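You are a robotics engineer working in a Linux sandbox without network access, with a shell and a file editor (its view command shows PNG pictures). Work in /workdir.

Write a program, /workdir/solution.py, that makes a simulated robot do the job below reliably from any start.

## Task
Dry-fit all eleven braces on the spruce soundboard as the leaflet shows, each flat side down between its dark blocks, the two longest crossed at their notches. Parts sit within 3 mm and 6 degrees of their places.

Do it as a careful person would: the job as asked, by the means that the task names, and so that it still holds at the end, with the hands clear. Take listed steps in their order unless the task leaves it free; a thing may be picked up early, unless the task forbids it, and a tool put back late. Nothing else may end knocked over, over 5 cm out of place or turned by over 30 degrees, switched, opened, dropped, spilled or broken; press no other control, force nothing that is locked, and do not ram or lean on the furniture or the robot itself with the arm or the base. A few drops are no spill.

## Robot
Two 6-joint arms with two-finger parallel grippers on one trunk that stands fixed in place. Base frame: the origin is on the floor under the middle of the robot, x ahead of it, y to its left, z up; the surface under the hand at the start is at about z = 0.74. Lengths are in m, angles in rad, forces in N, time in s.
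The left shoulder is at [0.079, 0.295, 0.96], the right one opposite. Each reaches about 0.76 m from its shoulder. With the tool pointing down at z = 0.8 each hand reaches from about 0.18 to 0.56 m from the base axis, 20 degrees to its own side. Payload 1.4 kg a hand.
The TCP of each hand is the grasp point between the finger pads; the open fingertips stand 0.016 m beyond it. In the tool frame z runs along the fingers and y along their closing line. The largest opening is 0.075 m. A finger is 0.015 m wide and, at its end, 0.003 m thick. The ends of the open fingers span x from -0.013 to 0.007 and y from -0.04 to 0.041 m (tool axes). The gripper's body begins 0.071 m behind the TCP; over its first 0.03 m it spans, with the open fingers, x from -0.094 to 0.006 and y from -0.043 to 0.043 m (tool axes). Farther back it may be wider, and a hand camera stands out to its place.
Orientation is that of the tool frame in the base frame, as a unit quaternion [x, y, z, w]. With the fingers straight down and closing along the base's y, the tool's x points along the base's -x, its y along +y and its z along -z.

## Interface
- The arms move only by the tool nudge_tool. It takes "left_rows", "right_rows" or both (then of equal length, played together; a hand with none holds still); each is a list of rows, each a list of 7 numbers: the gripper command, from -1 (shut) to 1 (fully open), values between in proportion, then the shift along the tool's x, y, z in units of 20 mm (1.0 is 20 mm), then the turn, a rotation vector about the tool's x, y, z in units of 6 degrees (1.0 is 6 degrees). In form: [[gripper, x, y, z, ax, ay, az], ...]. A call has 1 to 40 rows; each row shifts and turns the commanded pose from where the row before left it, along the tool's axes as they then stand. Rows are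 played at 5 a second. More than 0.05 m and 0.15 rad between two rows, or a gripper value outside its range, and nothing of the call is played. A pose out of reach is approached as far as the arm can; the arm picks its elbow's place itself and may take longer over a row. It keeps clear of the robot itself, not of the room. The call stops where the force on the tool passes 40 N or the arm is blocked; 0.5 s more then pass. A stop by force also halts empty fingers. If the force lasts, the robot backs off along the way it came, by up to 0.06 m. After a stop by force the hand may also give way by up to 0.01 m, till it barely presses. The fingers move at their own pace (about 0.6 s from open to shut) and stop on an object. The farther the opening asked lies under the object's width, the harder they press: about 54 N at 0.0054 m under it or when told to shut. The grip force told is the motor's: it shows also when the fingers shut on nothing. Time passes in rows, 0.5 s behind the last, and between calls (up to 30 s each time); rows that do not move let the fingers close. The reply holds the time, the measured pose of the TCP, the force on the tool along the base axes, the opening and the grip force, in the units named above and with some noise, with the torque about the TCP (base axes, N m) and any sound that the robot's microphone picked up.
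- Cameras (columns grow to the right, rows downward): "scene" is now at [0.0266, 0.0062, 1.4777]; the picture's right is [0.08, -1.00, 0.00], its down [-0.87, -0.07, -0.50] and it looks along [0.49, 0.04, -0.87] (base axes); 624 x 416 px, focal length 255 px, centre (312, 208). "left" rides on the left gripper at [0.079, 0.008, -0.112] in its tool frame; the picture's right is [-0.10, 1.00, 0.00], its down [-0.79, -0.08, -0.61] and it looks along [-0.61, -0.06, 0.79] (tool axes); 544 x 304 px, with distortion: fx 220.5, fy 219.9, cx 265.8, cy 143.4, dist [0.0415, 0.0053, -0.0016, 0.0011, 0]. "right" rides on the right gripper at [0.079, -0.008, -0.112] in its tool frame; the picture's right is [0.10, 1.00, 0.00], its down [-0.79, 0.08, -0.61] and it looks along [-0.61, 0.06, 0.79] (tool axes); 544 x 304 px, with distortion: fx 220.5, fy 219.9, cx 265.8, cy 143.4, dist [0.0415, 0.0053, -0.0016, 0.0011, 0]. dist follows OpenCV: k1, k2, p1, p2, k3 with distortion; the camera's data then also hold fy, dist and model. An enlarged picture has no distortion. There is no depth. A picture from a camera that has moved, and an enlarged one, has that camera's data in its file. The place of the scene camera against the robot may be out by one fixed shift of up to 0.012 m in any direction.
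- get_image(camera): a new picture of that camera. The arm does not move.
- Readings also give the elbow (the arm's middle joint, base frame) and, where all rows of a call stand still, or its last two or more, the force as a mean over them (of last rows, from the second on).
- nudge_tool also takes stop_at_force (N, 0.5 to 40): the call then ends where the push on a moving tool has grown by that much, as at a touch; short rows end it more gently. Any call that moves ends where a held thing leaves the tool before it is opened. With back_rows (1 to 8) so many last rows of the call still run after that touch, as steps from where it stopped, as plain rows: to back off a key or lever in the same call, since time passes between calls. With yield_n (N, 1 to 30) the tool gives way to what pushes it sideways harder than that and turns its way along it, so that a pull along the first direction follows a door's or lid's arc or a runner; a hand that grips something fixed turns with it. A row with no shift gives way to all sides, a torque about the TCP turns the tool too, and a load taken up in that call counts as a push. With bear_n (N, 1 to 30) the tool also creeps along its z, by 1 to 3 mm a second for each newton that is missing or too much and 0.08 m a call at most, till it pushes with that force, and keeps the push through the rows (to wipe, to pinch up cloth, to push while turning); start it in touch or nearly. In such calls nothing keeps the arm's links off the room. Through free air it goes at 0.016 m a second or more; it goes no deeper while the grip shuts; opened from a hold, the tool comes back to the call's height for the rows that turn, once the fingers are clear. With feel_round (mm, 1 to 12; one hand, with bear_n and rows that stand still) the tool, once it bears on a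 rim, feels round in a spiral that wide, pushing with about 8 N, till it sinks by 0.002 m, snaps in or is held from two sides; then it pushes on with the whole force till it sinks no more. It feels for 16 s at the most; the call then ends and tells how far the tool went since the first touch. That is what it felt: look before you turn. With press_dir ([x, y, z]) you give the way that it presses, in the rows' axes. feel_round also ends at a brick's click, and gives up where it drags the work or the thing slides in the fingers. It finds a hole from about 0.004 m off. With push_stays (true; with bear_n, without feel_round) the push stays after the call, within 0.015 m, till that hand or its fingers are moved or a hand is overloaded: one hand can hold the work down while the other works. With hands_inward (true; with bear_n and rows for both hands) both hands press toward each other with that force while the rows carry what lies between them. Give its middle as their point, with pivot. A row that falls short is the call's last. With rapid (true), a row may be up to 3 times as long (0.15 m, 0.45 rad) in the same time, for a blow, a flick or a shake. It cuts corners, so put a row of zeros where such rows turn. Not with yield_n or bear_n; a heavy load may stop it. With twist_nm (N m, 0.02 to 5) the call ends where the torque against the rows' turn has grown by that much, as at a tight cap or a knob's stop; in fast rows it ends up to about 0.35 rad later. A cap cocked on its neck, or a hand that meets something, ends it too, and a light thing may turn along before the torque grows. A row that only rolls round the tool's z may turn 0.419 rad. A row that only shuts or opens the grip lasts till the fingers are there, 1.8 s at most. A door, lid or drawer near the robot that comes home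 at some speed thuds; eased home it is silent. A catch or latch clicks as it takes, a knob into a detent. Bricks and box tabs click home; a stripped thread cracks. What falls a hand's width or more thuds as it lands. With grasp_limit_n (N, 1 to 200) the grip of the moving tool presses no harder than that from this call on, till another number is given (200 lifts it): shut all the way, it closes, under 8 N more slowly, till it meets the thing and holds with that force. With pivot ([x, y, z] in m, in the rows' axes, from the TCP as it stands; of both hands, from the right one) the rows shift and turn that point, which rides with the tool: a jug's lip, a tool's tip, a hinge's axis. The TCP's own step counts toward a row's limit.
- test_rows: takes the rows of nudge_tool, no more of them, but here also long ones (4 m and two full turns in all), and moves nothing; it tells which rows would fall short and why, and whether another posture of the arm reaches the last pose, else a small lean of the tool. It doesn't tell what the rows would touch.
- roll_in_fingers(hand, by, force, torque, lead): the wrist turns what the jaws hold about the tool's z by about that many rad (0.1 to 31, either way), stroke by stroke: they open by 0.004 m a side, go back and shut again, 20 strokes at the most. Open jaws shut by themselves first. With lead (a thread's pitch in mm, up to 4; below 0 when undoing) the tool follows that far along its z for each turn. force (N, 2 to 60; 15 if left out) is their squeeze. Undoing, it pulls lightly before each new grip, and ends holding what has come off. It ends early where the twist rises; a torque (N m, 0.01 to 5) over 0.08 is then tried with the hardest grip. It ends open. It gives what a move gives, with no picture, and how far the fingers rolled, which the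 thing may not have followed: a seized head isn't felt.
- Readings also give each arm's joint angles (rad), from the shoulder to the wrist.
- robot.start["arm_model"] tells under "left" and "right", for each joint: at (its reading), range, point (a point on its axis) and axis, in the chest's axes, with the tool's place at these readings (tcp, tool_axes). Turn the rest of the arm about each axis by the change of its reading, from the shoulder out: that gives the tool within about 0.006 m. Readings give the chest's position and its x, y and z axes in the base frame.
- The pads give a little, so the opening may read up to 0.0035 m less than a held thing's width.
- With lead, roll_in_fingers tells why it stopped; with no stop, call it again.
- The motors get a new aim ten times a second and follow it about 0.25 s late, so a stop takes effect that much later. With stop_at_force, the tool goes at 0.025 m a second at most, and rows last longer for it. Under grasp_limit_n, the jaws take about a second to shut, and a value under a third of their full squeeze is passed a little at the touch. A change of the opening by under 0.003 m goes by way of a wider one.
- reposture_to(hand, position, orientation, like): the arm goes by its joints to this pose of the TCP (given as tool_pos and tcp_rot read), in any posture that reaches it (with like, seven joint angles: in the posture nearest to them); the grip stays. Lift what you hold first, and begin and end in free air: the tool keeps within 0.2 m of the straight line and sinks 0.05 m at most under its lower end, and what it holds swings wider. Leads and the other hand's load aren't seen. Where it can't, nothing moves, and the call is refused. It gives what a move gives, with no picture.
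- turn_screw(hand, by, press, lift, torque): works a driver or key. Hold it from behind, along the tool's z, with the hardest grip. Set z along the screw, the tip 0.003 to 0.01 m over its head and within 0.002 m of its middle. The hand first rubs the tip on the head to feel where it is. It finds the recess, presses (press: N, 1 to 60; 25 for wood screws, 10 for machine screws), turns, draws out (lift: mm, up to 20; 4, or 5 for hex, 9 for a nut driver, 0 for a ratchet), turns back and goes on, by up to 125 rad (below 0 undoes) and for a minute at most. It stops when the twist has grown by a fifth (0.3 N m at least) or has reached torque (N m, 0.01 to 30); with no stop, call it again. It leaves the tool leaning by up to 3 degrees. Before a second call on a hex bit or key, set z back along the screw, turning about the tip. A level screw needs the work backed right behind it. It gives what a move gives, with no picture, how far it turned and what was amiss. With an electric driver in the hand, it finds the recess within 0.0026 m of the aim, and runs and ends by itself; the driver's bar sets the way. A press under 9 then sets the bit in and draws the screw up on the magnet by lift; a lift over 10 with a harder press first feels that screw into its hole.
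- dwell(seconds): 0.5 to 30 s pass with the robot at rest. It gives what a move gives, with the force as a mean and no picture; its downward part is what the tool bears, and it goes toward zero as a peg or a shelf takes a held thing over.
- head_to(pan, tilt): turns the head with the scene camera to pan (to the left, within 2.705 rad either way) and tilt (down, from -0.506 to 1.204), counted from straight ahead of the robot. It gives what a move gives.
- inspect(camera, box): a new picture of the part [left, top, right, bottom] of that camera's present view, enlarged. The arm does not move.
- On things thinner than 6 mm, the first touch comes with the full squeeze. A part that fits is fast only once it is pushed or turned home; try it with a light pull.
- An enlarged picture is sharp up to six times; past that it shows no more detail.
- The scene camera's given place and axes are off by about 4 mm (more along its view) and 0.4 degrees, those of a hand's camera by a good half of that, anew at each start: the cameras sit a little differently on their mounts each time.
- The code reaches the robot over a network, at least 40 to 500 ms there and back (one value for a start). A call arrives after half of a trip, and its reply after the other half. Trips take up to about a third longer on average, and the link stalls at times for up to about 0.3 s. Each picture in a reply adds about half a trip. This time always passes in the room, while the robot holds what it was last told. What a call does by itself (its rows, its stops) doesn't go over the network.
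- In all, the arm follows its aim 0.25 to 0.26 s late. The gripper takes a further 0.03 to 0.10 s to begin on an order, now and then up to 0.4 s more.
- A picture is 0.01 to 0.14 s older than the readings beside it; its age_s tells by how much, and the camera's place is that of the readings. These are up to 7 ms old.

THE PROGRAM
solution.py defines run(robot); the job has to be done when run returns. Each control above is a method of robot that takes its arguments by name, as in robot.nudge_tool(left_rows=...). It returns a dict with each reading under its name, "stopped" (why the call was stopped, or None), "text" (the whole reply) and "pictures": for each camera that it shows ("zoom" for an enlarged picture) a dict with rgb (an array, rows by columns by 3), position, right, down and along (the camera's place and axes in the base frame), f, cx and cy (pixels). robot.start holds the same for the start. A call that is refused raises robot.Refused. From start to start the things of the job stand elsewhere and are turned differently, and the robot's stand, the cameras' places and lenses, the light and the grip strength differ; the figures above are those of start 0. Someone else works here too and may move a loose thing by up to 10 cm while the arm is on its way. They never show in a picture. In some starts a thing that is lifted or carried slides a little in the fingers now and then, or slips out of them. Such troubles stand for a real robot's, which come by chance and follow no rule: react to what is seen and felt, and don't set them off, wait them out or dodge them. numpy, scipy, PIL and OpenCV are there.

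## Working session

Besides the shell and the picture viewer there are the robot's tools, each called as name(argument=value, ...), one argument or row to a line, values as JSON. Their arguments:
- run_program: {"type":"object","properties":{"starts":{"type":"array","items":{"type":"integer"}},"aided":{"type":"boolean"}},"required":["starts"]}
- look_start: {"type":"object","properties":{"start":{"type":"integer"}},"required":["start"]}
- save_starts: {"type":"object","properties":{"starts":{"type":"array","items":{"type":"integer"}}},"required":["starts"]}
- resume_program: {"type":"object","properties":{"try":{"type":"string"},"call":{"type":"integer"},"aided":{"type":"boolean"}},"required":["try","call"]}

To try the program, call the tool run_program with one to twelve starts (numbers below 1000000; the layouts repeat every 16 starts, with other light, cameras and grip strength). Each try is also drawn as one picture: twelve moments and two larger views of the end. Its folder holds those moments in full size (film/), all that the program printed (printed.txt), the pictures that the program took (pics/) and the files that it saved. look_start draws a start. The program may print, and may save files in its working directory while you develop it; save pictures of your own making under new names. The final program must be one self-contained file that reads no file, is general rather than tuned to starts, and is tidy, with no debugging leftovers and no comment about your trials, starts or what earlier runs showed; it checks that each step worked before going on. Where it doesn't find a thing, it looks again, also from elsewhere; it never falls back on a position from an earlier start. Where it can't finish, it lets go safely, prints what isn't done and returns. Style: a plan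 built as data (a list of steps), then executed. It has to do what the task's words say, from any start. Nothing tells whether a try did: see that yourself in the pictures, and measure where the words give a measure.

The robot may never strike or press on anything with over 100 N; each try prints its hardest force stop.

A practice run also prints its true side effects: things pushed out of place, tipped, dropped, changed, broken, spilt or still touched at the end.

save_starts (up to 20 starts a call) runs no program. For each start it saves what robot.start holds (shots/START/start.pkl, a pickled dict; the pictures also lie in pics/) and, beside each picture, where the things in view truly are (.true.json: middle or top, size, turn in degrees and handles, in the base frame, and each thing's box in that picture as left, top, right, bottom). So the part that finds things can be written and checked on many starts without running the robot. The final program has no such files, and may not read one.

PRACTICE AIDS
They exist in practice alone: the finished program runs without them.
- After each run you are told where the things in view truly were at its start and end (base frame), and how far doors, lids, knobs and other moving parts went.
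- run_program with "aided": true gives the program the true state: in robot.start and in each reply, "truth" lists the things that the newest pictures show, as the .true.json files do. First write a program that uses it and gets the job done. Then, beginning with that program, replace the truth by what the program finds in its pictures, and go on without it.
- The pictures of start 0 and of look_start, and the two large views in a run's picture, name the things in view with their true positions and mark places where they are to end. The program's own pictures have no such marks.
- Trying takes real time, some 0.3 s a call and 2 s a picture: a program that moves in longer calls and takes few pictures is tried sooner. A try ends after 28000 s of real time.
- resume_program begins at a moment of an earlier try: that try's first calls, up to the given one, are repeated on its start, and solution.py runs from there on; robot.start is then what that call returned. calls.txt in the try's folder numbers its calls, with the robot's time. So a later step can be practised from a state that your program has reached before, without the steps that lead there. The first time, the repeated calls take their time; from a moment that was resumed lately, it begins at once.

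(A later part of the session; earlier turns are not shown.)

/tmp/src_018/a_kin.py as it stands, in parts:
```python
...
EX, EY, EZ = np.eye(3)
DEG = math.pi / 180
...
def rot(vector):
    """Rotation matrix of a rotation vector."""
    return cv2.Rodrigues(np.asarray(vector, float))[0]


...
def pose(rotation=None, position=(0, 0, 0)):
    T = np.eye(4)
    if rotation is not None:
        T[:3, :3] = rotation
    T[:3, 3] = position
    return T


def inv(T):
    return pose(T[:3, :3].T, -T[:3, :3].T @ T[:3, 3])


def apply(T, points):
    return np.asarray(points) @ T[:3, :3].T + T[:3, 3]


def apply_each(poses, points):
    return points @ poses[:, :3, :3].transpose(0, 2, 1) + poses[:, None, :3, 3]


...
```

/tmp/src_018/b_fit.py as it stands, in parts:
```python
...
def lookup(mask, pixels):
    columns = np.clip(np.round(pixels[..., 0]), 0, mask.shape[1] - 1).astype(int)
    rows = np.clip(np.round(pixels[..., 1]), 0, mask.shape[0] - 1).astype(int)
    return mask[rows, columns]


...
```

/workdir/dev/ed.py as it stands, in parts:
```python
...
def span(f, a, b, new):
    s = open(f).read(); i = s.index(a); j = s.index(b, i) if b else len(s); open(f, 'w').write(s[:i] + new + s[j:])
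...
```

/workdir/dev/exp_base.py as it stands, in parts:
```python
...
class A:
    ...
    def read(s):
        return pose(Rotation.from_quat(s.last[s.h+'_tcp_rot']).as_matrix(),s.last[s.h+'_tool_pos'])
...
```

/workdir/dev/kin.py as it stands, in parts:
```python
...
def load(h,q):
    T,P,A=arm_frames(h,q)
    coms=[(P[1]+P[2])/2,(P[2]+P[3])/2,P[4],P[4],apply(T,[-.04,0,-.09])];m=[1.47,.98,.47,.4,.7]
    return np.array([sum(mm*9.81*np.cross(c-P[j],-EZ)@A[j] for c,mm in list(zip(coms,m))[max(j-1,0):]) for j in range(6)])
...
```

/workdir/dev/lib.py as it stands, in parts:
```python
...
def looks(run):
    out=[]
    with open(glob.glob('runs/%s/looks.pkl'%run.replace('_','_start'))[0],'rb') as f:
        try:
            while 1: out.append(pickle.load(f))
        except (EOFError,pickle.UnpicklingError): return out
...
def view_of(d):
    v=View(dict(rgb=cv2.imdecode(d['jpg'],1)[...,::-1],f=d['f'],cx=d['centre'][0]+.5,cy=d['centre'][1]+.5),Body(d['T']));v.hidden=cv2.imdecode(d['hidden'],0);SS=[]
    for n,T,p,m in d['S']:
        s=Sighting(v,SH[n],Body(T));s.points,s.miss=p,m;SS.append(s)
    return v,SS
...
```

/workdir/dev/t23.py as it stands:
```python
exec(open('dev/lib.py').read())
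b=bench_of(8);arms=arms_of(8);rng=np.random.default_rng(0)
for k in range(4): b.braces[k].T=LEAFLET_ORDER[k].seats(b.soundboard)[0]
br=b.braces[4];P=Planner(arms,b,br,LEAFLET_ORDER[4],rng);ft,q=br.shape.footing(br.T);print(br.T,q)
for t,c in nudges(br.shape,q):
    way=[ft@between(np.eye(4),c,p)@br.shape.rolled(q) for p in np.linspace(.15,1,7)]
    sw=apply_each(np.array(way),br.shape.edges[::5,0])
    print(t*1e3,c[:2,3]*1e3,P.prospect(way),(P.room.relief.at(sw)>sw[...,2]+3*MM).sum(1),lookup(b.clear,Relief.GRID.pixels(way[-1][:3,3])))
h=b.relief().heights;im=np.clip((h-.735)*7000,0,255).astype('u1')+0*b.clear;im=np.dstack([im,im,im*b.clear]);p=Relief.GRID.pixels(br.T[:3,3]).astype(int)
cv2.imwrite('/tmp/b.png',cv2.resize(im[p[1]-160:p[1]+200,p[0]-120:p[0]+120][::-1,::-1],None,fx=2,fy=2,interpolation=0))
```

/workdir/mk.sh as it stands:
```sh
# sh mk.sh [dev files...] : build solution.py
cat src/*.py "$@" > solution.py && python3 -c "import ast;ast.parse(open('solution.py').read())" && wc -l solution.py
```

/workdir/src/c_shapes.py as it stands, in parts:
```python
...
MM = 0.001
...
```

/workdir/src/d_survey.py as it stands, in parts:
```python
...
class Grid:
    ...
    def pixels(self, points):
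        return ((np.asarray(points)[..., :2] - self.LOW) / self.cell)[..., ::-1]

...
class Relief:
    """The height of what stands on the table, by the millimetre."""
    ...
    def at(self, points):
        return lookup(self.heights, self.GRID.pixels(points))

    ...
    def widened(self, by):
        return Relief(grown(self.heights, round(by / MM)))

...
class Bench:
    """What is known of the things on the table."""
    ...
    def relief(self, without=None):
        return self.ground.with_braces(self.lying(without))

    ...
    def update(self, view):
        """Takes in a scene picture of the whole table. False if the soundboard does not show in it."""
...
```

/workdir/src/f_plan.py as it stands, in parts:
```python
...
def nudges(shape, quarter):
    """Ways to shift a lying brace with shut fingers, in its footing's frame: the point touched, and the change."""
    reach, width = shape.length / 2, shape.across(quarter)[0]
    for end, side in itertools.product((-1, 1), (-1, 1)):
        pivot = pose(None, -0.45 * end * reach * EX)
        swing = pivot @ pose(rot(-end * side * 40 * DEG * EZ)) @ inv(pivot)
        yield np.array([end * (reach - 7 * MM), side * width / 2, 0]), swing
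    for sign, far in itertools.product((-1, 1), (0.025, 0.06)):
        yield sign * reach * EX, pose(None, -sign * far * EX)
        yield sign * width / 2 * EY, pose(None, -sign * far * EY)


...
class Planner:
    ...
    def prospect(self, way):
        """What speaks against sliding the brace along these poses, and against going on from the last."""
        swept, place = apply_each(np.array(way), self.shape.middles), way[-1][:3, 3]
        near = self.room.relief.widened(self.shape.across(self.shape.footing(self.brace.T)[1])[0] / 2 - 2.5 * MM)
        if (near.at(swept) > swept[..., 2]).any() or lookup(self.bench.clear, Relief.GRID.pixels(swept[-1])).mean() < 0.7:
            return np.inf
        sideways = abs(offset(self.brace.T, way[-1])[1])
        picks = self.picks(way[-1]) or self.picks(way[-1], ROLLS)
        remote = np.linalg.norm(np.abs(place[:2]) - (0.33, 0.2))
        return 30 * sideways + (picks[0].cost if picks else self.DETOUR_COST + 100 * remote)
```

```bash
cd /workdir && cat src/d_survey.py; cat dev/lib.py; ls /tmp/*.pkl | head -40
```

```text
# ---------------------------------------------------------------- finding things in the scene picture

class Grid:
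    """A raster over the table, seen from above: rows run along x, columns along y."""
    LOW, HIGH = np.array([0.1, -0.8]), np.array([0.96, 0.8])

    def __init__(self, cell):
        self.cell = cell
        self.shape = tuple(np.round((self.HIGH - self.LOW) / cell).astype(int))

    def places(self, z):
        xy = np.stack(np.indices(self.shape), -1) * self.cell + self.LOW
        return np.dstack([xy, np.full(self.shape, z)])

    def pixels(self, points):
        return ((np.asarray(points)[..., :2] - self.LOW) / self.cell)[..., ::-1]

    def photo(self, view, image, z):
        pixels, _ = view.project(self.places(z))
        return view.sample(pixels, image.astype(np.float32)) * view.inside(pixels)

    def matches(self, image, points, weights, angles):
        """For a pattern of weighted points: the best score at each cell, and the angle that gives it."""
        pad = int(np.linalg.norm(points, axis=1).max() / self.cell) + 1
        padded = np.pad(image.astype(np.float32), pad)
        best, best_angle = np.full(self.shape, -np.inf, np.float32), np.zeros(self.shape)
        for angle in angles:
            cells = np.round((points @ rot(angle * EZ).T)[:, :2] / self.cell).astype(int) + pad
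            score = sum(float(weight) * padded[i:i + self.shape[0], j:j + self.shape[1]]
                        for (i, j), weight in zip(cells, weights))
            best_angle[score > best] = angle
            best = np.maximum(best, score)
        return best, best_angle

    def peak(self, score, angle, z):
        cell = np.unravel_index(score.argmax(), self.shape)
        return pose(rot(angle[cell] * EZ), (*(np.array(cell) * self.cell + self.LOW), z))


class Relief:
    """The height of what stands on the table, by the millimetre."""
    GRID = Grid(MM)

    def __init__(self, heights):
        self.heights = heights

    @classmethod
    def level(cls):
        return cls(np.full(cls.GRID.shape, TABLE_Z, np.float32))

    def at(self, points):
        return lookup(self.heights, self.GRID.pixels(points))

    def add(self, outline, convex=True):
        """Raises the ground within an outline to the outline's highest point."""
        pixels = np.clip(self.GRID.pixels(outline), 0, np.array(self.GRID.shape[::-1]) - 2)
        (left, top), (right, bottom) = pixels.min(0).astype(int), pixels.max(0).astype(int) + 2
        part, corners = self.heights[top:bottom, left:right], np.round((pixels - [left, top]) * 8).astype(np.int32)
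        patch = np.zeros_like(part)
        cv2.fillPoly(patch, [cv2.convexHull(corners) if convex else corners], float(outline[:, 2].max()), shift=3)
        np.maximum(part, patch, out=part)

    def with_braces(self, braces):
        relief = Relief(self.heights.copy())
        for brace in braces:
            sections = apply(brace.T, brace.shape.sections)
            for one, other in zip(sections, sections[1:]):
                cuts = np.linspace(one, other, int(np.linalg.norm(other[0] - one[0]) / (8 * MM)) + 2)
                for i in range(1, len(cuts)):
                    relief.add(cuts[i - 1:i + 1].reshape(-1, 3))
        return relief

    def widened(self, by):
        return Relief(grown(self.heights, round(by / MM)))

    def hides(self, points, eye):
        steps = np.arange(1.5, 45, 1.5)[:, None] * MM
        line = points[:, None] + unit(eye - points)[:, None] * steps
        return (self.at(line) > line[..., 2] + 0.7 * MM).any(1)

    def rest(self, shape, quarter, place, yaw):
        """The pose in which a brace comes to lie at that place, on whatever is under it."""
        along = np.linspace(-0.48, 0.48, 60) * shape.length
        across = np.array([-0.25, 0.25]) * shape.across(quarter)[0]
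        level = pose(rot(yaw * EZ), place)
        ground = self.at(apply(level, along[:, None, None] * EX + across[:, None] * EY)).min(1)
        slopes = np.linspace(-0.6, 0.6, 481)
        lifts = (ground - slopes[:, None] * along).max(1)
        best = np.argmin(lifts + np.abs(slopes) * MM)
        tilted = pose(level[:3, :3] @ rot(-math.atan(slopes[best]) * EY), (place[0], place[1], lifts[best]))
        return tilted @ shape.rolled(quarter)


class Brace:
    """One brace and its pose, which is None while it is held or not found."""

    def __init__(self, shape):
        self.shape, self.T, self.held = shape, None, False
        self.last_place = None
        self.attempts = 0  # To grip it where it now lies.

    def solids(self):
        return [apply(self.T, solid) for solid in self.shape.solids]

    def nearest_to(self, shape, T):
        """Where it comes nearest to a shape at the pose T, seen from above: the gap, and how much higher it is there."""
        apart = (apply(self.T, self.shape.middles)[:, None] - apply(T, shape.middles)).reshape(-1, 3)
        gaps = np.linalg.norm(apart[:, :2], axis=1) - (self.shape.width + shape.width) / 2
        return gaps.min(), apart[gaps.argmin(), 2]

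    def lies_on(self, other):
        gap, higher = self.nearest_to(other.shape, other.T)
        lapped = self.shape is SHORT_CROSS and other.shape is LONG_CROSS
        return gap < 0 and higher > (-3 * MM if lapped else 3 * MM)


def resting_body(shape, T, shift=4 * MM, lift=MM):
    """A body for a brace that lies on something: free to slide and turn, less so to rise and tilt."""
    footing, quarter = shape.footing(T)
    spread = [shift, shift, lift, 30 * lift, 2 * lift / shape.length, 2 * shift / shape.length]
    return Body(shape.rolled(quarter), parent=Body(footing, spread))


def seated_body(shape, seat):
    """A body for a brace between its blocks, with the little play that it has there."""
    return Body(seat, [0.6 * MM, 0.25 * MM, 0.1 * MM, 0.02, 0.001, 0.5 * MM / shape.length])


def sits(shape, T, seat):
    """Whether a brace at the pose T stands upright with both ends down between the blocks of a seat."""
    misses = apply(inv(seat) @ T, shape.ends) - shape.ends
    return np.abs(misses).max() < 2.2 * MM and T[2, 2] > math.cos(8 * DEG)


def likeness(sightings):
    """From 0 to 1: how closely a brace's outline was found, with extra weight on each of its ends."""
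    close = np.concatenate([1 / (1 + (s.miss / 0.9) ** 2) for s in sightings])
    along = np.concatenate([s.points[:, 0] for s in sightings]) / (sightings[0].shape.length / 2)
    unseen = 0.3 * (sum(s.in_frame for s in sightings) - len(close))
    whole = (close.sum() + 0.3 * unseen) / (len(close) + unseen + 2)
    ends = [(close[end].sum() + 0.7 * whole) / (end.sum() + 1) for end in (along > 0.999, along < -0.999)]
    return 0.7 * whole + 0.15 * sum(ends)


def evidence(sightings):
    """How many more edge points speak for a fit than against it."""
    return sum((1 / (1 + (s.miss / 0.9) ** 2) - 0.4).sum() for s in sightings)


def on_table(shift, turn):
    """The spread of a thing that can only slide and turn on what it lies on."""
    return [shift, shift, 1e-5, 1e-5, 1e-5, turn]


def find_soundboard(view):
    """The soundboard's rough pose, from the pattern of its blocks."""
    grid = Grid(4 * MM)
    dark = grid.photo(view, blurred(BLOCKS.blobs(view), 4), SOUNDBOARD_Z + BLOCK_HEIGHT / 2)
    ends = np.vstack([apply(slot.local, slot.shape.ends) for slot in LEAFLET_ORDER])
    score, angle = grid.matches(np.minimum(dark, 0.12), ends, np.ones(len(ends)), np.arange(0, 360, 2.5) * DEG)
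    body = Body(grid.peak(score, angle, SOUNDBOARD_Z), on_table(0.05, 0.2))
    hunt([Sighting(view, BLOCKS, body)], body, on_table(4 * MM, 0.02))
    return body.T


def find_trays(view, felt):
    """The poses of the two trays, from a mask of their felt."""
    grid = Grid(4 * MM)
    felt = grid.photo(view, blurred(felt, 4), TRAY_Z)
    border = np.array([(x, y, 0) for x in np.linspace(-1, 1, 7) for y in np.linspace(-1, 1, 4)
                       if 1 in (abs(x), abs(y))])
    margin = np.array([6, 6, 0]) * MM
    points = np.vstack([border * (FELT.HALF - margin), border * (FELT.HALF + margin)])
    score, angle = grid.matches(felt, points, np.repeat([1, -1], len(border)), np.arange(-90, 90, 2) * DEG)
    trays = []
    for _ in range(5):
        body = Body(grid.peak(score, angle, TRAY_Z), on_table(0.01, 0.05))
        score[np.linalg.norm(grid.places(TRAY_Z) - body.T[:3, 3], axis=-1) < 0.12] = -np.inf
        sighting = Sighting(view, FELT, body)
        fit([sighting], [10, 6, 3, 2])
        if sighting.share() > 0.45 and len(trays) < 2:
            trays.append(body.T)
    return trays


def tones(view, spruce):
    """How light and how warm each pixel is against samples of the spruce's colour, and whether it is greenish."""
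    red, green, blue = np.moveaxis(np.log(blurred(view.rgb, 1.2) + 6) - np.log(np.median(spruce, 0) + 6), -1, 0)
    return red, red - blue, blurred(green - (red + blue) / 2, 1.5) > -0.065


def wooden_streaks(wood, explained):
    """The straight runs of unexplained wood in a mask, as pairs of end pixels."""
    depth = cv2.distanceTransform(wood & (1 - explained), cv2.DIST_L2, 5) + 0.01 * explained
    depth[[0, -1]] = depth[:, [0, -1]] = 0
    ridge = (depth > 2.5) & (depth > cv2.dilate(depth, np.ones((5, 5))) - 0.7)
    seeds = np.random.default_rng(0).permutation(np.argwhere(ridge)[:, ::-1].astype(float))
    angles = np.arange(0, 360, 0.75) * DEG
    ways = np.column_stack([np.cos(angles), np.sin(angles)])
    streaks, half = [], len(ways) // 2

    def runs(starts, directions):
        values = lookup(depth, starts[:, None] + directions[:, None] * np.arange(0, 600, 2)[:, None])
        return values * np.cumprod(values > 0, 1) * (np.cumsum(values < 0.5, 1) < 20)

    while len(seeds):
        middle = seeds[:1]
        for _ in range(2):
            way = ways[runs(middle, ways).sum(1).reshape(2, half).sum(0).argmax()]
            across = way[::-1] * [1, -1]
            lanes = middle + np.arange(-4, 5, 2)[:, None] * across
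            ends = np.array([middle[0] + w * (2 * np.nonzero(runs(lanes, w[None]) > 1.5)[1].max() + 2)
                             for w in (way, -way)])
            middle = seeds[[np.linalg.norm(seeds - ends.mean(0), axis=1).argmin()]]
        length, apart = np.linalg.norm(ends[0] - ends[1]), seeds - ends.mean(0)
        used = (np.abs(apart @ way) < length / 2 + 3) & (np.abs(apart @ across) < 6)
        seeds = seeds[~used & (np.linalg.norm(seeds - seeds[0], axis=1) > 8)]
        if length > 30:
            streaks.append(ends)
    return streaks


class Bench:
    """What is known of the things on the table."""

    def __init__(self):
        self.scene_error = None
        self.soundboard = None
        self.trays = []
        self.braces = [Brace(slot.shape) for slot in LEAFLET_ORDER]
        self.ground, self.clear = Relief.level(), None

    def lying(self, without=None):
        return [brace for brace in self.braces if brace.T is not None and brace is not without]

    def missing(self):
        return [brace for brace in self.braces if brace.T is None and not brace.held]

    def relief(self, without=None):
        return self.ground.with_braces(self.lying(without))

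    def blocks_in(self, view, body=None, hidden=None):
        """The sighting of the soundboard's blocks, less what the braces hide of them."""
        return Sighting(view, BLOCKS, body or Body(self.soundboard), Relief.level().with_braces(self.lying()), hidden)

    def seated_in(self, slot):
        """The brace that sits in a slot, or None."""
        for brace in self.lying():
            if brace.shape is slot.shape and any(sits(slot.shape, brace.T, seat) for seat in slot.seats(self.soundboard)):
                return brace
        return None

    def seats_near(self, brace):
        seats = [seat for slot in LEAFLET_ORDER if slot.shape is brace.shape for seat in slot.seats(self.soundboard)]
        return [seat for seat in seats
                if np.abs(apply(seat, brace.shape.ends) - apply(brace.T, brace.shape.ends)).max() < 20 * MM]

    def loose(self):
        seated = [self.seated_in(slot) for slot in LEAFLET_ORDER]
        return [brace for brace in self.lying() if brace not in seated]

    def first_to_clear(self, brace, slot):
        """The brace that has to be put aside before this one can go into its slot, or None."""
        seat = slot.seats(self.soundboard)[0]
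        others = [other for other in self.loose() if other is not brace]
        crowd = [other for other in others if other.lies_on(brace)]
        crowd += [other for other in others if other.nearest_to(slot.shape, seat)[0] < 8 * MM]
        if not crowd:
            return None
        return next((other for other in others if other is not crowd[0] and other.lies_on(crowd[0])), crowd[0])

    def spruce_colours(self, view):
        pixels, depths = view.project(apply(self.soundboard, SOUNDBOARD_OUTLINE * 0.9))
        shows = (depths > 0) & view.inside(pixels) & (lookup(view.hidden, pixels) == 0)
        return list(lookup(blurred(view.rgb, 1.2), pixels[shows]))

    def update(self, view):
        """Takes in a scene picture of the whole table. False if the soundboard does not show in it."""
        if not self.update_soundboard(view):
            return False
        light, warm, green = tones(view, self.spruce_colours(view))
        dull = (warm < -0.15) & (light < -0.35)
        self.trays = find_trays(view, dull & ~green)
        self.update_ground(view, mat=dull & green, paper=(warm < -0.15) & (light > -0.3), warm=warm)
        self.confirm_braces(view)
        self.find_braces(view, self.spruce_colours(view))
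        under_braces = grown((self.relief().heights > self.ground.heights).astype(np.uint8), 15)
        self.clear |= under_braces & cv2.morphologyEx(self.clear, cv2.MORPH_CLOSE, np.ones((41, 41)))
        return True

    def update_soundboard(self, view):
        """Finds the soundboard. The first time, its being level also tells the scene camera's own error."""
        for guess in (self.soundboard, None):
            body = Body(find_soundboard(view) if guess is None else guess, on_table(0.05, 0.2))
            sighting = self.blocks_in(view, body)
            fit([sighting], [6, 4, 3, 2, 2])
            if sighting.share() > 0.55:
                for brace in set(self.lying()) - set(self.loose()):
                    brace.T = body.T @ inv(self.soundboard) @ brace.T
                self.soundboard, self.scene_error = body.T, view.camera.local
                view.camera.information = None
                return True
        return False

    def update_ground(self, view, mat, paper, warm):
        """Builds the relief without the braces, and marks where the table is known to be clear."""
        grid = Relief.GRID
        mat, paper = ((grid.photo(view, mask & (view.hidden == 0), TABLE_Z) > 0.5).astype(np.uint8)
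                      for mask in (mat, paper))
        mat = cv2.morphologyEx(mat, cv2.MORPH_OPEN, np.ones((5, 5)))
        paper = cv2.morphologyEx(paper, cv2.MORPH_OPEN, np.ones((9, 9)))
        behind = np.cumsum(np.maximum.accumulate(grown(paper, 5), 0), 0, np.float32) * MM
        self.ground = Relief(TABLE_Z + np.minimum(4 * behind + 0.02, 0.3) * (behind > 0))
        self.ground.add(apply(self.soundboard, SOUNDBOARD_OUTLINE), convex=False)
        for T in self.trays:
            self.ground.add(apply(T, box(-FELT.HALF - FELT.RIM, FELT.HALF + FELT.RIM)))
        boards = (self.ground.heights > TABLE_Z + MM) & (behind == 0)
        _, labels, sizes, _ = cv2.connectedComponentsWithStats(
            cv2.morphologyEx(mat | boards, cv2.MORPH_CLOSE, np.ones((5, 5))))
        self.clear = (labels == 1 + sizes[1:, cv2.CC_STAT_AREA].argmax()).astype(np.uint8)
        for solid in BLOCKS.solids + [BRIDGE_PLATE]:
            self.ground.add(apply(self.soundboard, solid))
        for T in self.trays:
            patterns = [pattern * [way, way, 1] for pattern in PEG_PATTERNS for way in (1, -1)]
            for peg in max(patterns, key=lambda p: lookup(warm > 0, view.project(apply(T, p))[0]).mean()):
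                self.ground.add(apply(T, peg + box((-4, -2, 0), (4, 2, 0)) * MM))

    def wood(self, view, warm, light):
        """A mask of what has the braces' colour, and one of the parts of table and boards that have it too."""
        def region(outline):
            pixels = np.clip(view.project(apply(self.soundboard, outline))[0], -2e4, 2e4)
            return cv2.fillPoly(np.zeros(warm.shape, np.uint8), [np.round(pixels).astype(np.int32)], 1)

        spruce = region(SOUNDBOARD_OUTLINE)
        rims = grown(spruce | region(SOUNDBOARD_OUTLINE - 20 * MM * EZ), 2) & grown(1 - spruce, 8)
        for T in self.trays:
            outer = view.paint([apply(T, box(-FELT.HALF - FELT.RIM - 10 * MM * EZ, FELT.HALF + FELT.RIM))], 1)
            rims |= outer & grown(1 - view.paint([apply(T, FELT.solids[0])]), 1)
        corners = cv2.convexHull(cv2.findNonZero(self.clear))[:, 0, ::-1] * MM + Grid.LOW
        beyond = 1 - view.paint([np.column_stack([corners, np.full(len(corners), TABLE_Z)])])
        own = rims | grown(region(BRIDGE_PLATE) | region(SOUNDHOLE) | beyond, 2)
        own |= view.paint([apply(self.soundboard, solid) for solid in BLOCKS.solids], 2)
        wood = (warm > np.where(spruce, 0.08, -0.05)) & (light > -1.1) & (view.hidden == 0)
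        return wood.astype(np.uint8), own

    def confirm_braces(self, view):
        """Forgets the pose of each brace that is no longer where it was."""
        for brace in self.lying():
            body = resting_body(brace.shape, brace.T, lift=0.01 * MM)
            sighting = Sighting(view, brace.shape, body, self.relief(brace))
            fit([sighting], [4, 2, 2])
            brace.last_place = brace.T[:3, 3]
            brace.T = body.T if likeness([sighting]) > 0.6 else None

    def find_braces(self, view, spruce):
        """Searches a picture for the missing braces."""
        light, warm, _ = tones(view, spruce)
        wood, own = self.wood(view, warm, light)
        for least in (0.75, 0.62, 0.5):
            missing = self.missing()
            if not missing:
                return
            taken = view.paint([solid for b in self.lying() for solid in b.solids()], 1)
            found = self.candidates(view, wood, own | taken, {b.shape: None for b in missing}, loose=least < 0.7)
            for score, sighting in sorted(found, key=lambda item: -item[0]):
                brace = next((b for b in missing if b.T is None and b.shape is sighting.shape), None)
                middles = view.project(apply(sighting.body.T, sighting.shape.middles))[0]
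                if brace and score > least and lookup(taken, middles).mean() < 0.4:
                    brace.T = sighting.body.T
                    taken |= view.paint(brace.solids(), 1)

    def candidates(self, view, wood, explained, shapes, loose):
        """Tries the shapes, standing and lying, on every streak of wood of a fitting length."""
        found, relief, near_wood = [], self.relief(), grown(wood, 5 * loose)
        for streak in wooden_streaks(wood, explained):
            for shape in shapes:
                for place, yaw in self.places_along(view, relief, streak, shape, loose):
                    for quarter, turn, doubt in shape.ways_to_lie():
                        T = relief.rest(shape, quarter, place, yaw + turn)
                        if lookup(near_wood, view.project(apply(T, shape.middles))[0]).mean() < 0.6:
                            continue
                        sighting = Sighting(view, shape, resting_body(shape, T), relief)
                        fit([sighting], [8, 4, 2])
                        found.append((likeness([sighting]) - doubt, sighting))
                        if found[-1][0] < 0.25:
                            break
        return found

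    @staticmethod
    def places_along(view, relief, streak, shape, loose):
        """Places and directions in which a brace would show as that streak or, if loose, share an end with it."""
        for anchor in (-1, 1) if loose else (0,):
            tried = []
            for level in (TABLE_Z, TRAY_Z, SOUNDBOARD_Z + 5 * MM):
                heights = np.full((2, 1), level)
                for _ in range(3):
                    a, b = view.on_level(streak, heights + 5 * MM)
                    spare, yaw = np.linalg.norm(b - a) - shape.length, math.atan2(b[1] - a[1], b[0] - a[0])
                    place = (a + b) / 2 + anchor * unit(b - a) * (spare / 2 - MM)
                    heights = apply(relief.rest(shape, 0, place, yaw), shape.ends)[:, 2:]
                fitting = spare > -0.55 * shape.length if loose else abs(spare) < 9 * MM
                if fitting and all(np.abs(heights - other).max() > 3 * MM for other in tried):
                    tried.append(heights)
                    yield place, yaw
import pickle,sys,glob,time
sys.path.insert(0,'dev');from plot import *
for _f in sorted(glob.glob('src/*.py')): exec(compile(open(_f).read(),_f,'exec'))
np.set_printoptions(precision=2,suppress=True,linewidth=170,sign=' ')
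def camT(p): return pose(orthonormal(np.array([p['right'],p['down'],p['along']]).T),p['position'])
def sv(s): return pickle.load(open('runs/%s_start%d/sv.pkl'%('008' if s<8 else '009',s),'rb'))
def draw(SS,k=1):
    im=cv2.resize(SS[0].view.rgb.astype('u1'),None,fx=k,fy=k,interpolation=cv2.INTER_CUBIC)
    for S in SS:
      px=S.view.project(apply(S.body.T,S.points))[0]
      for p,m in zip(px,S.miss): cv2.circle(im,tuple(np.round((p+.5)*k-.5).astype(int).tolist()),1,(0,255,0) if abs(m)<1 else (255,0,0),-1)
    return im[...,::-1]
import json,os
for _f in('dev/a.png','dev/b.png'):
    if os.path.exists(_f): os.remove(_f)
def truth(s):
    th={}
    for t in sv(s)['truth']+[t for c in['scene','left','right'] for t in json.load(open(f'shots/{s}/pics/000_{c}.true.json'))['things']]:
        if not any(u['name']==t['name'] and np.linalg.norm(np.subtract(u['centre'],t['centre']))<.01 for u in th.values()): th[len(th)]=t
    return list(th.values())
def crop(S,k=3,m=25,size=None):
    S=S if isinstance(S,list) else [S];v=S[0].view
    px=v.project(apply(S[0].body.T,S[0].shape.edges[:,0]))[0];lo=np.clip(px.min(0)-m,0,np.array(v.rgb.shape[1::-1])-30).astype(int);hi=np.maximum(px.max(0)+m,lo+30).astype(int)
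    im=v.rgb[lo[1]:hi[1],lo[0]:hi[0]].astype('u1')
    if size: k=min(size[0]/im.shape[1],size[1]/im.shape[0],4)
    im=cv2.resize(im,None,fx=k,fy=k,interpolation=cv2.INTER_CUBIC)
    for s in S:
      for p,e in zip(v.project(apply(s.body.T,s.points))[0],s.miss): cv2.circle(im,tuple(np.round((p-lo+.5)*k-.5).astype(int).tolist()),1,(0,255,0) if abs(e)<1 else (255,0,0),-1)
    return im[...,::-1].copy()
def bench_of(s):
    b=Bench();b.scene_error,b.soundboard,b.trays,Ts,h,b.clear=pickle.load(open('/tmp/bench%d.pkl'%s,'rb'));b.ground=Relief(h)
    for r,T in zip(b.braces,Ts): r.T=T
    return b
class FakeRobot:
    def __init__(s,k): s.start=pickle.load(open('shots/%d/start.pkl'%k,'rb'))
def arms_of(s):
    r=Link(FakeRobot(s));return {h:Arm(r,h) for h in HANDS}
def looks(run):
    out=[]
    with open(glob.glob('runs/%s/looks.pkl'%run.replace('_','_start'))[0],'rb') as f:
        try:
            while 1: out.append(pickle.load(f))
        except (EOFError,pickle.UnpicklingError): return out
SH={s.shape.name:s.shape for s in LEAFLET_ORDER};SH['blocks']=BLOCKS
def view_of(d):
    v=View(dict(rgb=cv2.imdecode(d['jpg'],1)[...,::-1],f=d['f'],cx=d['centre'][0]+.5,cy=d['centre'][1]+.5),Body(d['T']));v.hidden=cv2.imdecode(d['hidden'],0);SS=[]
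    for n,T,p,m in d['S']:
        s=Sighting(v,SH[n],Body(T));s.points,s.miss=p,m;SS.append(s)
    return v,SS
def show(d,k=1):
    v,SS=view_of(d);im=draw(SS,k).copy();c,_=cv2.findContours(cv2.resize(v.hidden,im.shape[1::-1],interpolation=0),cv2.RETR_LIST,cv2.CHAIN_APPROX_NONE);cv2.drawContours(im,c,-1,(255,255,0),1);return im
/tmp/R_018_0.pkl
/tmp/R_018_12.pkl
/tmp/bench0.pkl
/tmp/bench1.pkl
/tmp/bench10.pkl
/tmp/bench11.pkl
/tmp/bench12.pkl
/tmp/bench13.pkl
/tmp/bench14.pkl
/tmp/bench15.pkl
/tmp/bench2.pkl
/tmp/bench3.pkl
/tmp/bench4.pkl
/tmp/bench5.pkl
/tmp/bench6.pkl
/tmp/bench7.pkl
/tmp/bench8.pkl
/tmp/bench9.pkl
```

```bash
cd /workdir && cat > dev/t24.py <<'E'
exec(open('dev/lib.py').read())
for run in sys.argv[1:]:
    L=[l for l in looks(run) if l['tag']=='survey'];l=L[0];t0=time.time()
    v,_=view_of(l['views'][0]);b=Bench();b.soundboard=l['board']
    sc=[];oc=Bench.candidates
    def cand(s,*a,**k):
        f=oc(s,*a,**k);sc.extend(f);return f
    Bench.candidates=cand
    b.update(v);Bench.candidates=oc
    out=[]
    for r in b.braces:
        if r.T is None: out.append('MISSING '+r.shape.name);continue
        c=[t for t in l['truth'] if t['name']==r.shape.name]
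        d=min([np.linalg.norm(apply(r.T,r.shape.middle)-t['centre']) for t in c] or [-1e-3])
        out.append('%.0f/%.2f'%(d*1e3,max(x[0] for x in sc if x[1].shape is r.shape and np.allclose(x[1].body.T,r.T))))
    print(run,'%.0fs'%(time.time()-t0),len(b.trays),' '.join(out))
    s=int(run.split('_')[1]);o=pickle.load(open('/tmp/bench%d.pkl'%s,'rb'))
    pickle.dump((o[0],b.soundboard,b.trays,[r.T for r in b.braces],b.ground.heights,b.clear),open('/tmp/bench%d.pkl'%s,'wb'))
E
export OMP_NUM_THREADS=1 OPENBLAS_NUM_THREADS=1; python3 dev/t24.py 018_0 018_1 018_2 018_3 018_5 018_6 > /tmp/o1 2>&1 & python3 dev/t24.py 018_7 018_8 018_10 018_11 018_12 018_15 >/tmp/o2 2>&1; wait; cat /tmp/o1 /tmp/o2; python3 dev/t9.py 8
```

```text
018_0 6s 2 7/0.87 9/0.94 9/0.94 7/0.91 9/0.93 9/0.79 8/0.85 7/0.86 7/0.85 9/0.91 7/0.85
018_1 5s 2 2/0.87 1/0.92 1/0.89 2/0.92 1/0.94 1/0.92 12/0.77 1/0.88 2/0.83 1/0.90 2/0.86
018_2 3s 2 5/0.85 5/0.92 6/0.89 5/0.86 6/0.92 6/0.88 4/0.86 4/0.89 4/0.87 5/0.86 4/0.86
018_3 3s 2 9/0.87 6/0.92 6/0.91 11/0.91 6/0.92 9/0.87 10/0.79 9/0.89 9/0.86 9/0.93 6/0.89
018_5 5s 2 10/0.86 10/0.91 12/0.74 10/0.86 11/0.78 10/0.78 11/0.91 10/0.81 10/0.87 10/0.93 10/0.85
018_6 4s 2 6/0.86 5/0.92 5/0.87 6/0.89 5/0.92 5/0.79 6/0.84 5/0.88 5/0.80 5/0.89 5/0.81
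018_7 5s 2 6/0.88 4/0.91 3/0.84 6/0.90 3/0.93 4/0.73 7/0.85 6/0.87 6/0.83 4/0.86 5/0.84
018_8 4s 2 3/0.86 5/0.91 5/0.88 3/0.89 4/0.91 5/0.89 4/0.75 3/0.91 3/0.87 4/0.93 4/0.86
018_10 4s 2 14/0.88 12/0.92 11/0.89 15/0.88 12/0.93 12/0.75 16/0.92 15/0.88 15/0.86 12/0.90 14/0.87
018_11 6s 2 9/0.83 7/0.90 8/0.94 10/0.90 8/0.87 7/0.88 10/0.91 10/0.91 10/0.88 8/0.90 10/0.89
018_12 3s 2 4/0.83 3/0.93 4/0.96 5/0.90 3/0.93 4/0.87 5/0.91 5/0.90 4/0.90 3/0.89 5/0.86
018_15 3s 2 8/0.84 7/0.93 6/0.89 8/0.91 7/0.94 10/0.89 10/0.83 9/0.90 9/0.87 7/0.92 8/0.87
8 4s 0:L+0/0 1:R+9/37 2:R-3/0>L+3/0 3:L-6/0 4:NONE 5:R+0/27 6:L+0/27>R-0/14 7:L-3/14>R-0/37 8:L+0/14 9:R-4/27 10:L+4/27
```

```bash
cd /workdir && python3 dev/t23.py && cp /tmp/b.png dev/a.png
```

```text
[[ 1.    0.    0.03  0.41]
 [-0.03 -0.    1.   -0.26]
 [ 0.   -1.   -0.    0.74]
 [ 0.    0.    0.    1.  ]] 3
[-78.   -7.5   0. ] [  8.95  24.59] inf [  4   8  12  12  13  15  41] 1
[-78.    7.5   0. ] [  8.95 -24.59] inf [ 15  27  35  44  52  55  58] 1
[78.  -7.5  0. ] [-8.95 24.59] inf [  4   4  21  34  42  50  57] 1
[ 78.    7.5   0. ] [ -8.95 -24.59] inf [ 18  29  36  40  42  46  47] 1
[-85.  -0.  -0.] [ 25.   0.] inf [ 0  0  0  0  0  0  0] 1
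[-0.  -7.5 -0. ] [  0.  25.] inf [ 0  0  0  0  0  0  7] 1
[-85.  -0.  -0.] [ 60.   0.] inf [ 0  0  0  0  0  0  0] 1
[-0.  -7.5 -0. ] [  0.  60.] inf [  0   0  10  38  60  69  77] 1
[ 85.   0.   0.] [-25.  -0.] inf [ 0  0  0  0  0  0  0] 1
[ 0.   7.5  0. ] [ -0. -25.] inf [ 21  22  27  42  72  72  72] 1
[ 85.   0.   0.] [-60.  -0.] inf [ 0  0  0  0  0  0  0] 1
[ 0.   7.5  0. ] [ -0. -60.] inf [ 24  72  72  72  72  72  72] 1
```

View /workdir/dev/a.png

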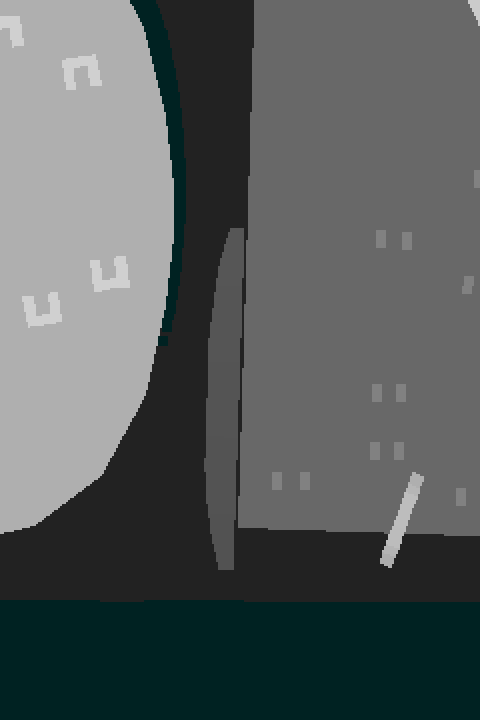

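```bash
cd /workdir && cat dev/ed.py && sed -n 1,110p src/c_shapes.py
```

```text
def sub(f, a, b, n=1):
    s = open(f).read(); assert a in s, (f, a); open(f, 'w').write(s.replace(a, b) if n == 0 else s.replace(a, b, n))
def span(f, a, b, new):
    s = open(f).read(); i = s.index(a); j = s.index(b, i) if b else len(s); open(f, 'w').write(s[:i] + new + s[j:])
A,B,C,D,E,F,G=['src/%s.py'%n for n in 'a_kin b_fit c_shapes d_survey e_arm f_plan g_work'.split()]

# ---------------------------------------------------------------- the kit

MM = 0.001
TABLE_Z, TRAY_Z, SOUNDBOARD_Z = 0.74, 0.75, 0.76
BLOCK_HEIGHT = 4.8 * MM


def warmth(colours):
    """How far a colour lies toward orange: more on the braces than on the spruce, least on mat and trays."""
    return np.log((colours[..., 0] + 6) / (colours[..., 2] + 6))


class BraceShape(Shape):
    """One kind of brace, given in mm. Its origin is the middle of its flat side; x points to the notch's end."""
    END, NOTCH_AT, NOTCH_WIDTH = 6.5, 118, 9.2
    DOUBTS = {0: 0, 1: 0.02, 3: 0.02, 2: 0.04}  # For each quarter turn of roll: how much less likely than standing.

    def __init__(self, name, length, width, height, taper, notch=None):
        self.name, self.notched = name, notch is not None
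        self.length, self.width, self.height = length * MM, width * MM, height * MM
        stations = [(0, 0, self.END), (0.4 * taper, 0, self.END + 0.62 * (height - self.END)), (taper, 0, height)]
        if notch:
            near, far = self.NOTCH_AT - self.NOTCH_WIDTH / 2, self.NOTCH_AT + self.NOTCH_WIDTH / 2
            stations += [(near, 0, height), (near + 0.01, *notch), (far - 0.01, *notch), (far, 0, height),
                         (148, 0, height), (189.5, 0, 11), (235, 0, 14.8), (length - 20, 0, 11), (length, 0, self.END)]
        else:
            stations += [(length - x, low, high) for x, low, high in stations[::-1]]
        sections, half = [], width / 2
        for x, low, high in stations[::-1]:
            cut = 0.01 if (low, high) == notch and high < height else min(0.27 * width, 2.1)
            outline = [(-half, low), (half, low), (half, high - 1.2 * cut), (half - cut, high), (cut - half, high),
                       (-half, high - 1.2 * cut)]
            sections.append([[length / 2 - x, y, z] for y, z in outline])
        self.sections = np.array(sections) * MM
        self.corners = self.sections.reshape(-1, 3)
        super().__init__([self.sections[i:i + 2].reshape(-1, 3) for i in range(len(sections) - 1)],
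                         loft_edges(self.sections, 2 * MM))
        self.sawn = np.abs(self.edges[:, 2:, 0]).max(1) > 0.9  # The edges of the ends and of the notch's walls.
        self.weights[~self.sawn] = 0.15  # Points along one long edge share their errors.
        self.middle = np.array([0, 0, self.height / 2])
        self.ends = np.array([[-self.length / 2, 0, 0], [self.length / 2, 0, 0]])
        self.notch = self.length / 2 - self.NOTCH_AT * MM if notch else np.inf
        self.marks = np.vstack([self.ends] + [self.notch * EX for _ in range(self.notched)])
        along = np.linspace(-1, 1, 40) * (self.length / 2 - MM)
        self.middles = np.column_stack([along, 0 * along, self.top(along) / 2])

    def top(self, x):
        return np.interp(x, self.sections[:, 3, 0], self.sections[:, 3, 2])

    def across(self, quarter):
        """How wide and how high it is when rolled by so many quarter turns."""
        return (self.height, self.width) if quarter % 2 else (self.width, self.height)

    def rolled(self, quarter):
        """Its pose, when rolled so, against the middle of the face that it then lies on."""
        R = rot(quarter * math.pi / 2 * EX)
        return pose(R, EZ * self.across(quarter)[1] / 2 - R @ self.middle)

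    def ways_to_lie(self):
        """Quarter turns of roll, turn end for end, and how much less likely that is than standing."""
        return [(quarter, turn, doubt) for quarter, doubt in self.DOUBTS.items()
                for turn in ((0, math.pi) if self.notched else (0,))]

    def footing(self, T):
        """The frame of the face that it lies on at the pose T, and the quarter turns of its roll."""
        quarter = round(math.atan2(T[2, 1], T[2, 2]) / (math.pi / 2)) % 4
        return T @ inv(self.rolled(quarter)), quarter

    @staticmethod
    def blobs(view):
        warm = warmth(view.rgb) * np.clip(view.rgb[..., 0] / 90, 0, 1)
        return blurred(warm, 2.5) - blurred(warm, 14)

    def shows(self, faces, facing):
        """Sawn faces lie in the shade, so only their upper edges show well."""
        return np.where(self.sawn, (facing > 0) & (faces[:, 0, 2] > 0.5), facing == 1)

    @staticmethod
    def edge_strength(colours, lit, crease):
        change = np.linalg.norm(colours[:, 4:-2] - colours[:, 2:-4], axis=-1)
        warm = warmth(colours)
        contrast = (colours[:, :-6, 0] + 6) / (colours[:, 6:, 0] + 6)
        warmer = (warm[:, :-6] > warm[:, 6:] + 0.05) & (contrast > 0.65 * lit) & ~crease
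        brighter = contrast > np.where(crease, 1.12, 1.4)
        return np.where(warmer | brighter & lit, change / 12, brighter * 0.5 * change / (change + 30)) * (warm[:, :-6] > 0.4)


LONG_CROSS = BraceShape("long cross brace", 308, 8, 16, 46, notch=(0, 8))
SHORT_CROSS = BraceShape("short cross brace", 290, 8, 16, 46, notch=(8.4, 16))
NECK_GRAFT = BraceShape("flat neck graft", 124, 15, 9, 20)
SHOULDER_BAR = BraceShape("thick shoulder bar", 196, 12, 17, 40)
LONG_TONE = BraceShape("long tone bar", 170, 7, 15, 51)
MEDIUM_TONE = BraceShape("medium tone bar", 144, 7, 14, 43.2)
SHORT_TONE = BraceShape("short tone bar", 106, 7, 13, 31.8)
LONG_FINGER = BraceShape("long finger brace", 62, 6, 12, 18.6)
SHORT_FINGER = BraceShape("short finger brace", 47, 6, 12, 14.1)


class Slot:
    """A brace's place on the soundboard, given in mm and degrees from the board's middle; y points to the neck."""

    def __init__(self, shape, x, y, angle):
        self.shape = shape
        self.local = pose(rot(angle * DEG * EZ), (x * MM, y * MM, 0))

    def seats(self, soundboard):
        """The poses in which a brace sits here: one without a notch fits either way round."""
        turns = (0,) if self.shape.notched else (0, math.pi)
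        return [soundboard @ self.local @ pose(rot(turn * EZ)) for turn in turns]
```

```bash
cd /workdir && cat > /tmp/e.py <<'E'
exec(open('dev/ed.py').read())
span(F,'''    for end, side in itertools.product((-1, 1), (-1, 1)):
        pivot''','''    for sign, far in''','''    swings = (0.45, 40 * DEG), (1.0, 0.012 / reach)  # A free brace turns near its middle, one at a wall about its end.
    for end, side, (part, angle) in itertools.product((-1, 1), (-1, 1), swings):
        pivot = pose(None, -part * end * reach * EX)
        swing = pivot @ pose(rot(-end * side * angle * EZ)) @ inv(pivot)
        yield np.array([end * (reach - 7 * MM), side * width / 2, 0]), swing
''')
span(F,'''        swept, place = apply_each(np.array(way)''','''        sideways =''','''        swept, place = apply_each(np.array(way), self.shape.edges[:, 0]), way[-1][:3, 3]
        walls = -Relief(-self.room.relief.heights).widened(MM).at(swept)
        if (walls > swept[..., 2] + 3 * MM).any() or lookup(self.bench.clear, Relief.GRID.pixels(swept[-1])).mean() < 0.75:
            return np.inf
''')
E
python3 /tmp/e.py; python3 dev/t23.py; python3 dev/t9.py 8 5
```

```text
[[ 1.    0.    0.03  0.41]
 [-0.03 -0.    1.   -0.26]
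 [ 0.   -1.   -0.    0.74]
 [ 0.    0.    0.    1.  ]] 3
[-78.   -7.5   0. ] [  8.95  24.59] inf [  4   8  12  12  13  15  41] 1
[-78.   -7.5   0. ] [  0.85  11.96] 0.25 [ 0  0  0  0  0  0  0] 1
[-78.    7.5   0. ] [  8.95 -24.59] inf [ 15  27  35  44  52  55  58] 1
[-78.    7.5   0. ] [  0.85 -11.96] inf [ 10  16  16  20  24  30  36] 1
[78.  -7.5  0. ] [-8.95 24.59] inf [  4   4  21  34  42  50  57] 1
[78.  -7.5  0. ] [-0.85 11.96] 0.25 [ 0  0  0  0  0  0  0] 1
[ 78.    7.5   0. ] [ -8.95 -24.59] inf [ 18  29  36  40  42  46  47] 1
[ 78.    7.5   0. ] [ -0.85 -11.96] inf [  8  16  23  26  31  36  39] 1
[-85.  -0.  -0.] [ 25.   0.] 21.508045163821606 [ 0  0  0  0  0  0  0] 1
[-0.  -7.5 -0. ] [  0.  25.] inf [ 0  0  0  0  0  0  7] 1
[-85.  -0.  -0.] [ 60.   0.] 24.69583809146773 [ 0  0  0  0  0  0  0] 1
[-0.  -7.5 -0. ] [  0.  60.] inf [  0   0  10  38  60  69  77] 1
[ 85.   0.   0.] [-25.  -0.] 2.153658304498274 [ 0  0  0  0  0  0  0] 1
[ 0.   7.5  0. ] [ -0. -25.] inf [ 21  22  27  42  72  72  72] 1
[ 85.   0.   0.] [-60.  -0.] inf [ 0  0  0  0  0  0  0] 1
[ 0.   7.5  0. ] [ -0. -60.] inf [ 24  72  72  72  72  72  72] 1
8 16s 0:L+0/0 1:R+9/37 2:R-3/0>L+3/0 3:L-6/0 4:NUDGE[-78.   -7.5   0. ] tilt1>(4.3)R-19/37=HO(0.49,-0.02)=L+19/44(4.9) 5:R+0/27 6:L+0/27>R-0/14 7:L-3/14>R-0/37 8:L+0/14 9:R-4/27 10:L+4/27
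5 4s 0:L+0/0 1:R+0/0>L+9/27 2:R+3/14>L+3/0 3:L+0/0 4:R-10/48 5:R-16/14 6:L+0/14 roll52>(18.2)R-0/14 7:L-0/44 8:L+3/14 9:R+7/44 10:L+7/14
```

```bash
cd /workdir && sh mk.sh dev/hooks.py && rm -rf /tmp/src_019 && cp -r src /tmp/src_019 && rm -rf runs/01[0-7]_*
```

```text
2417 solution.py
```

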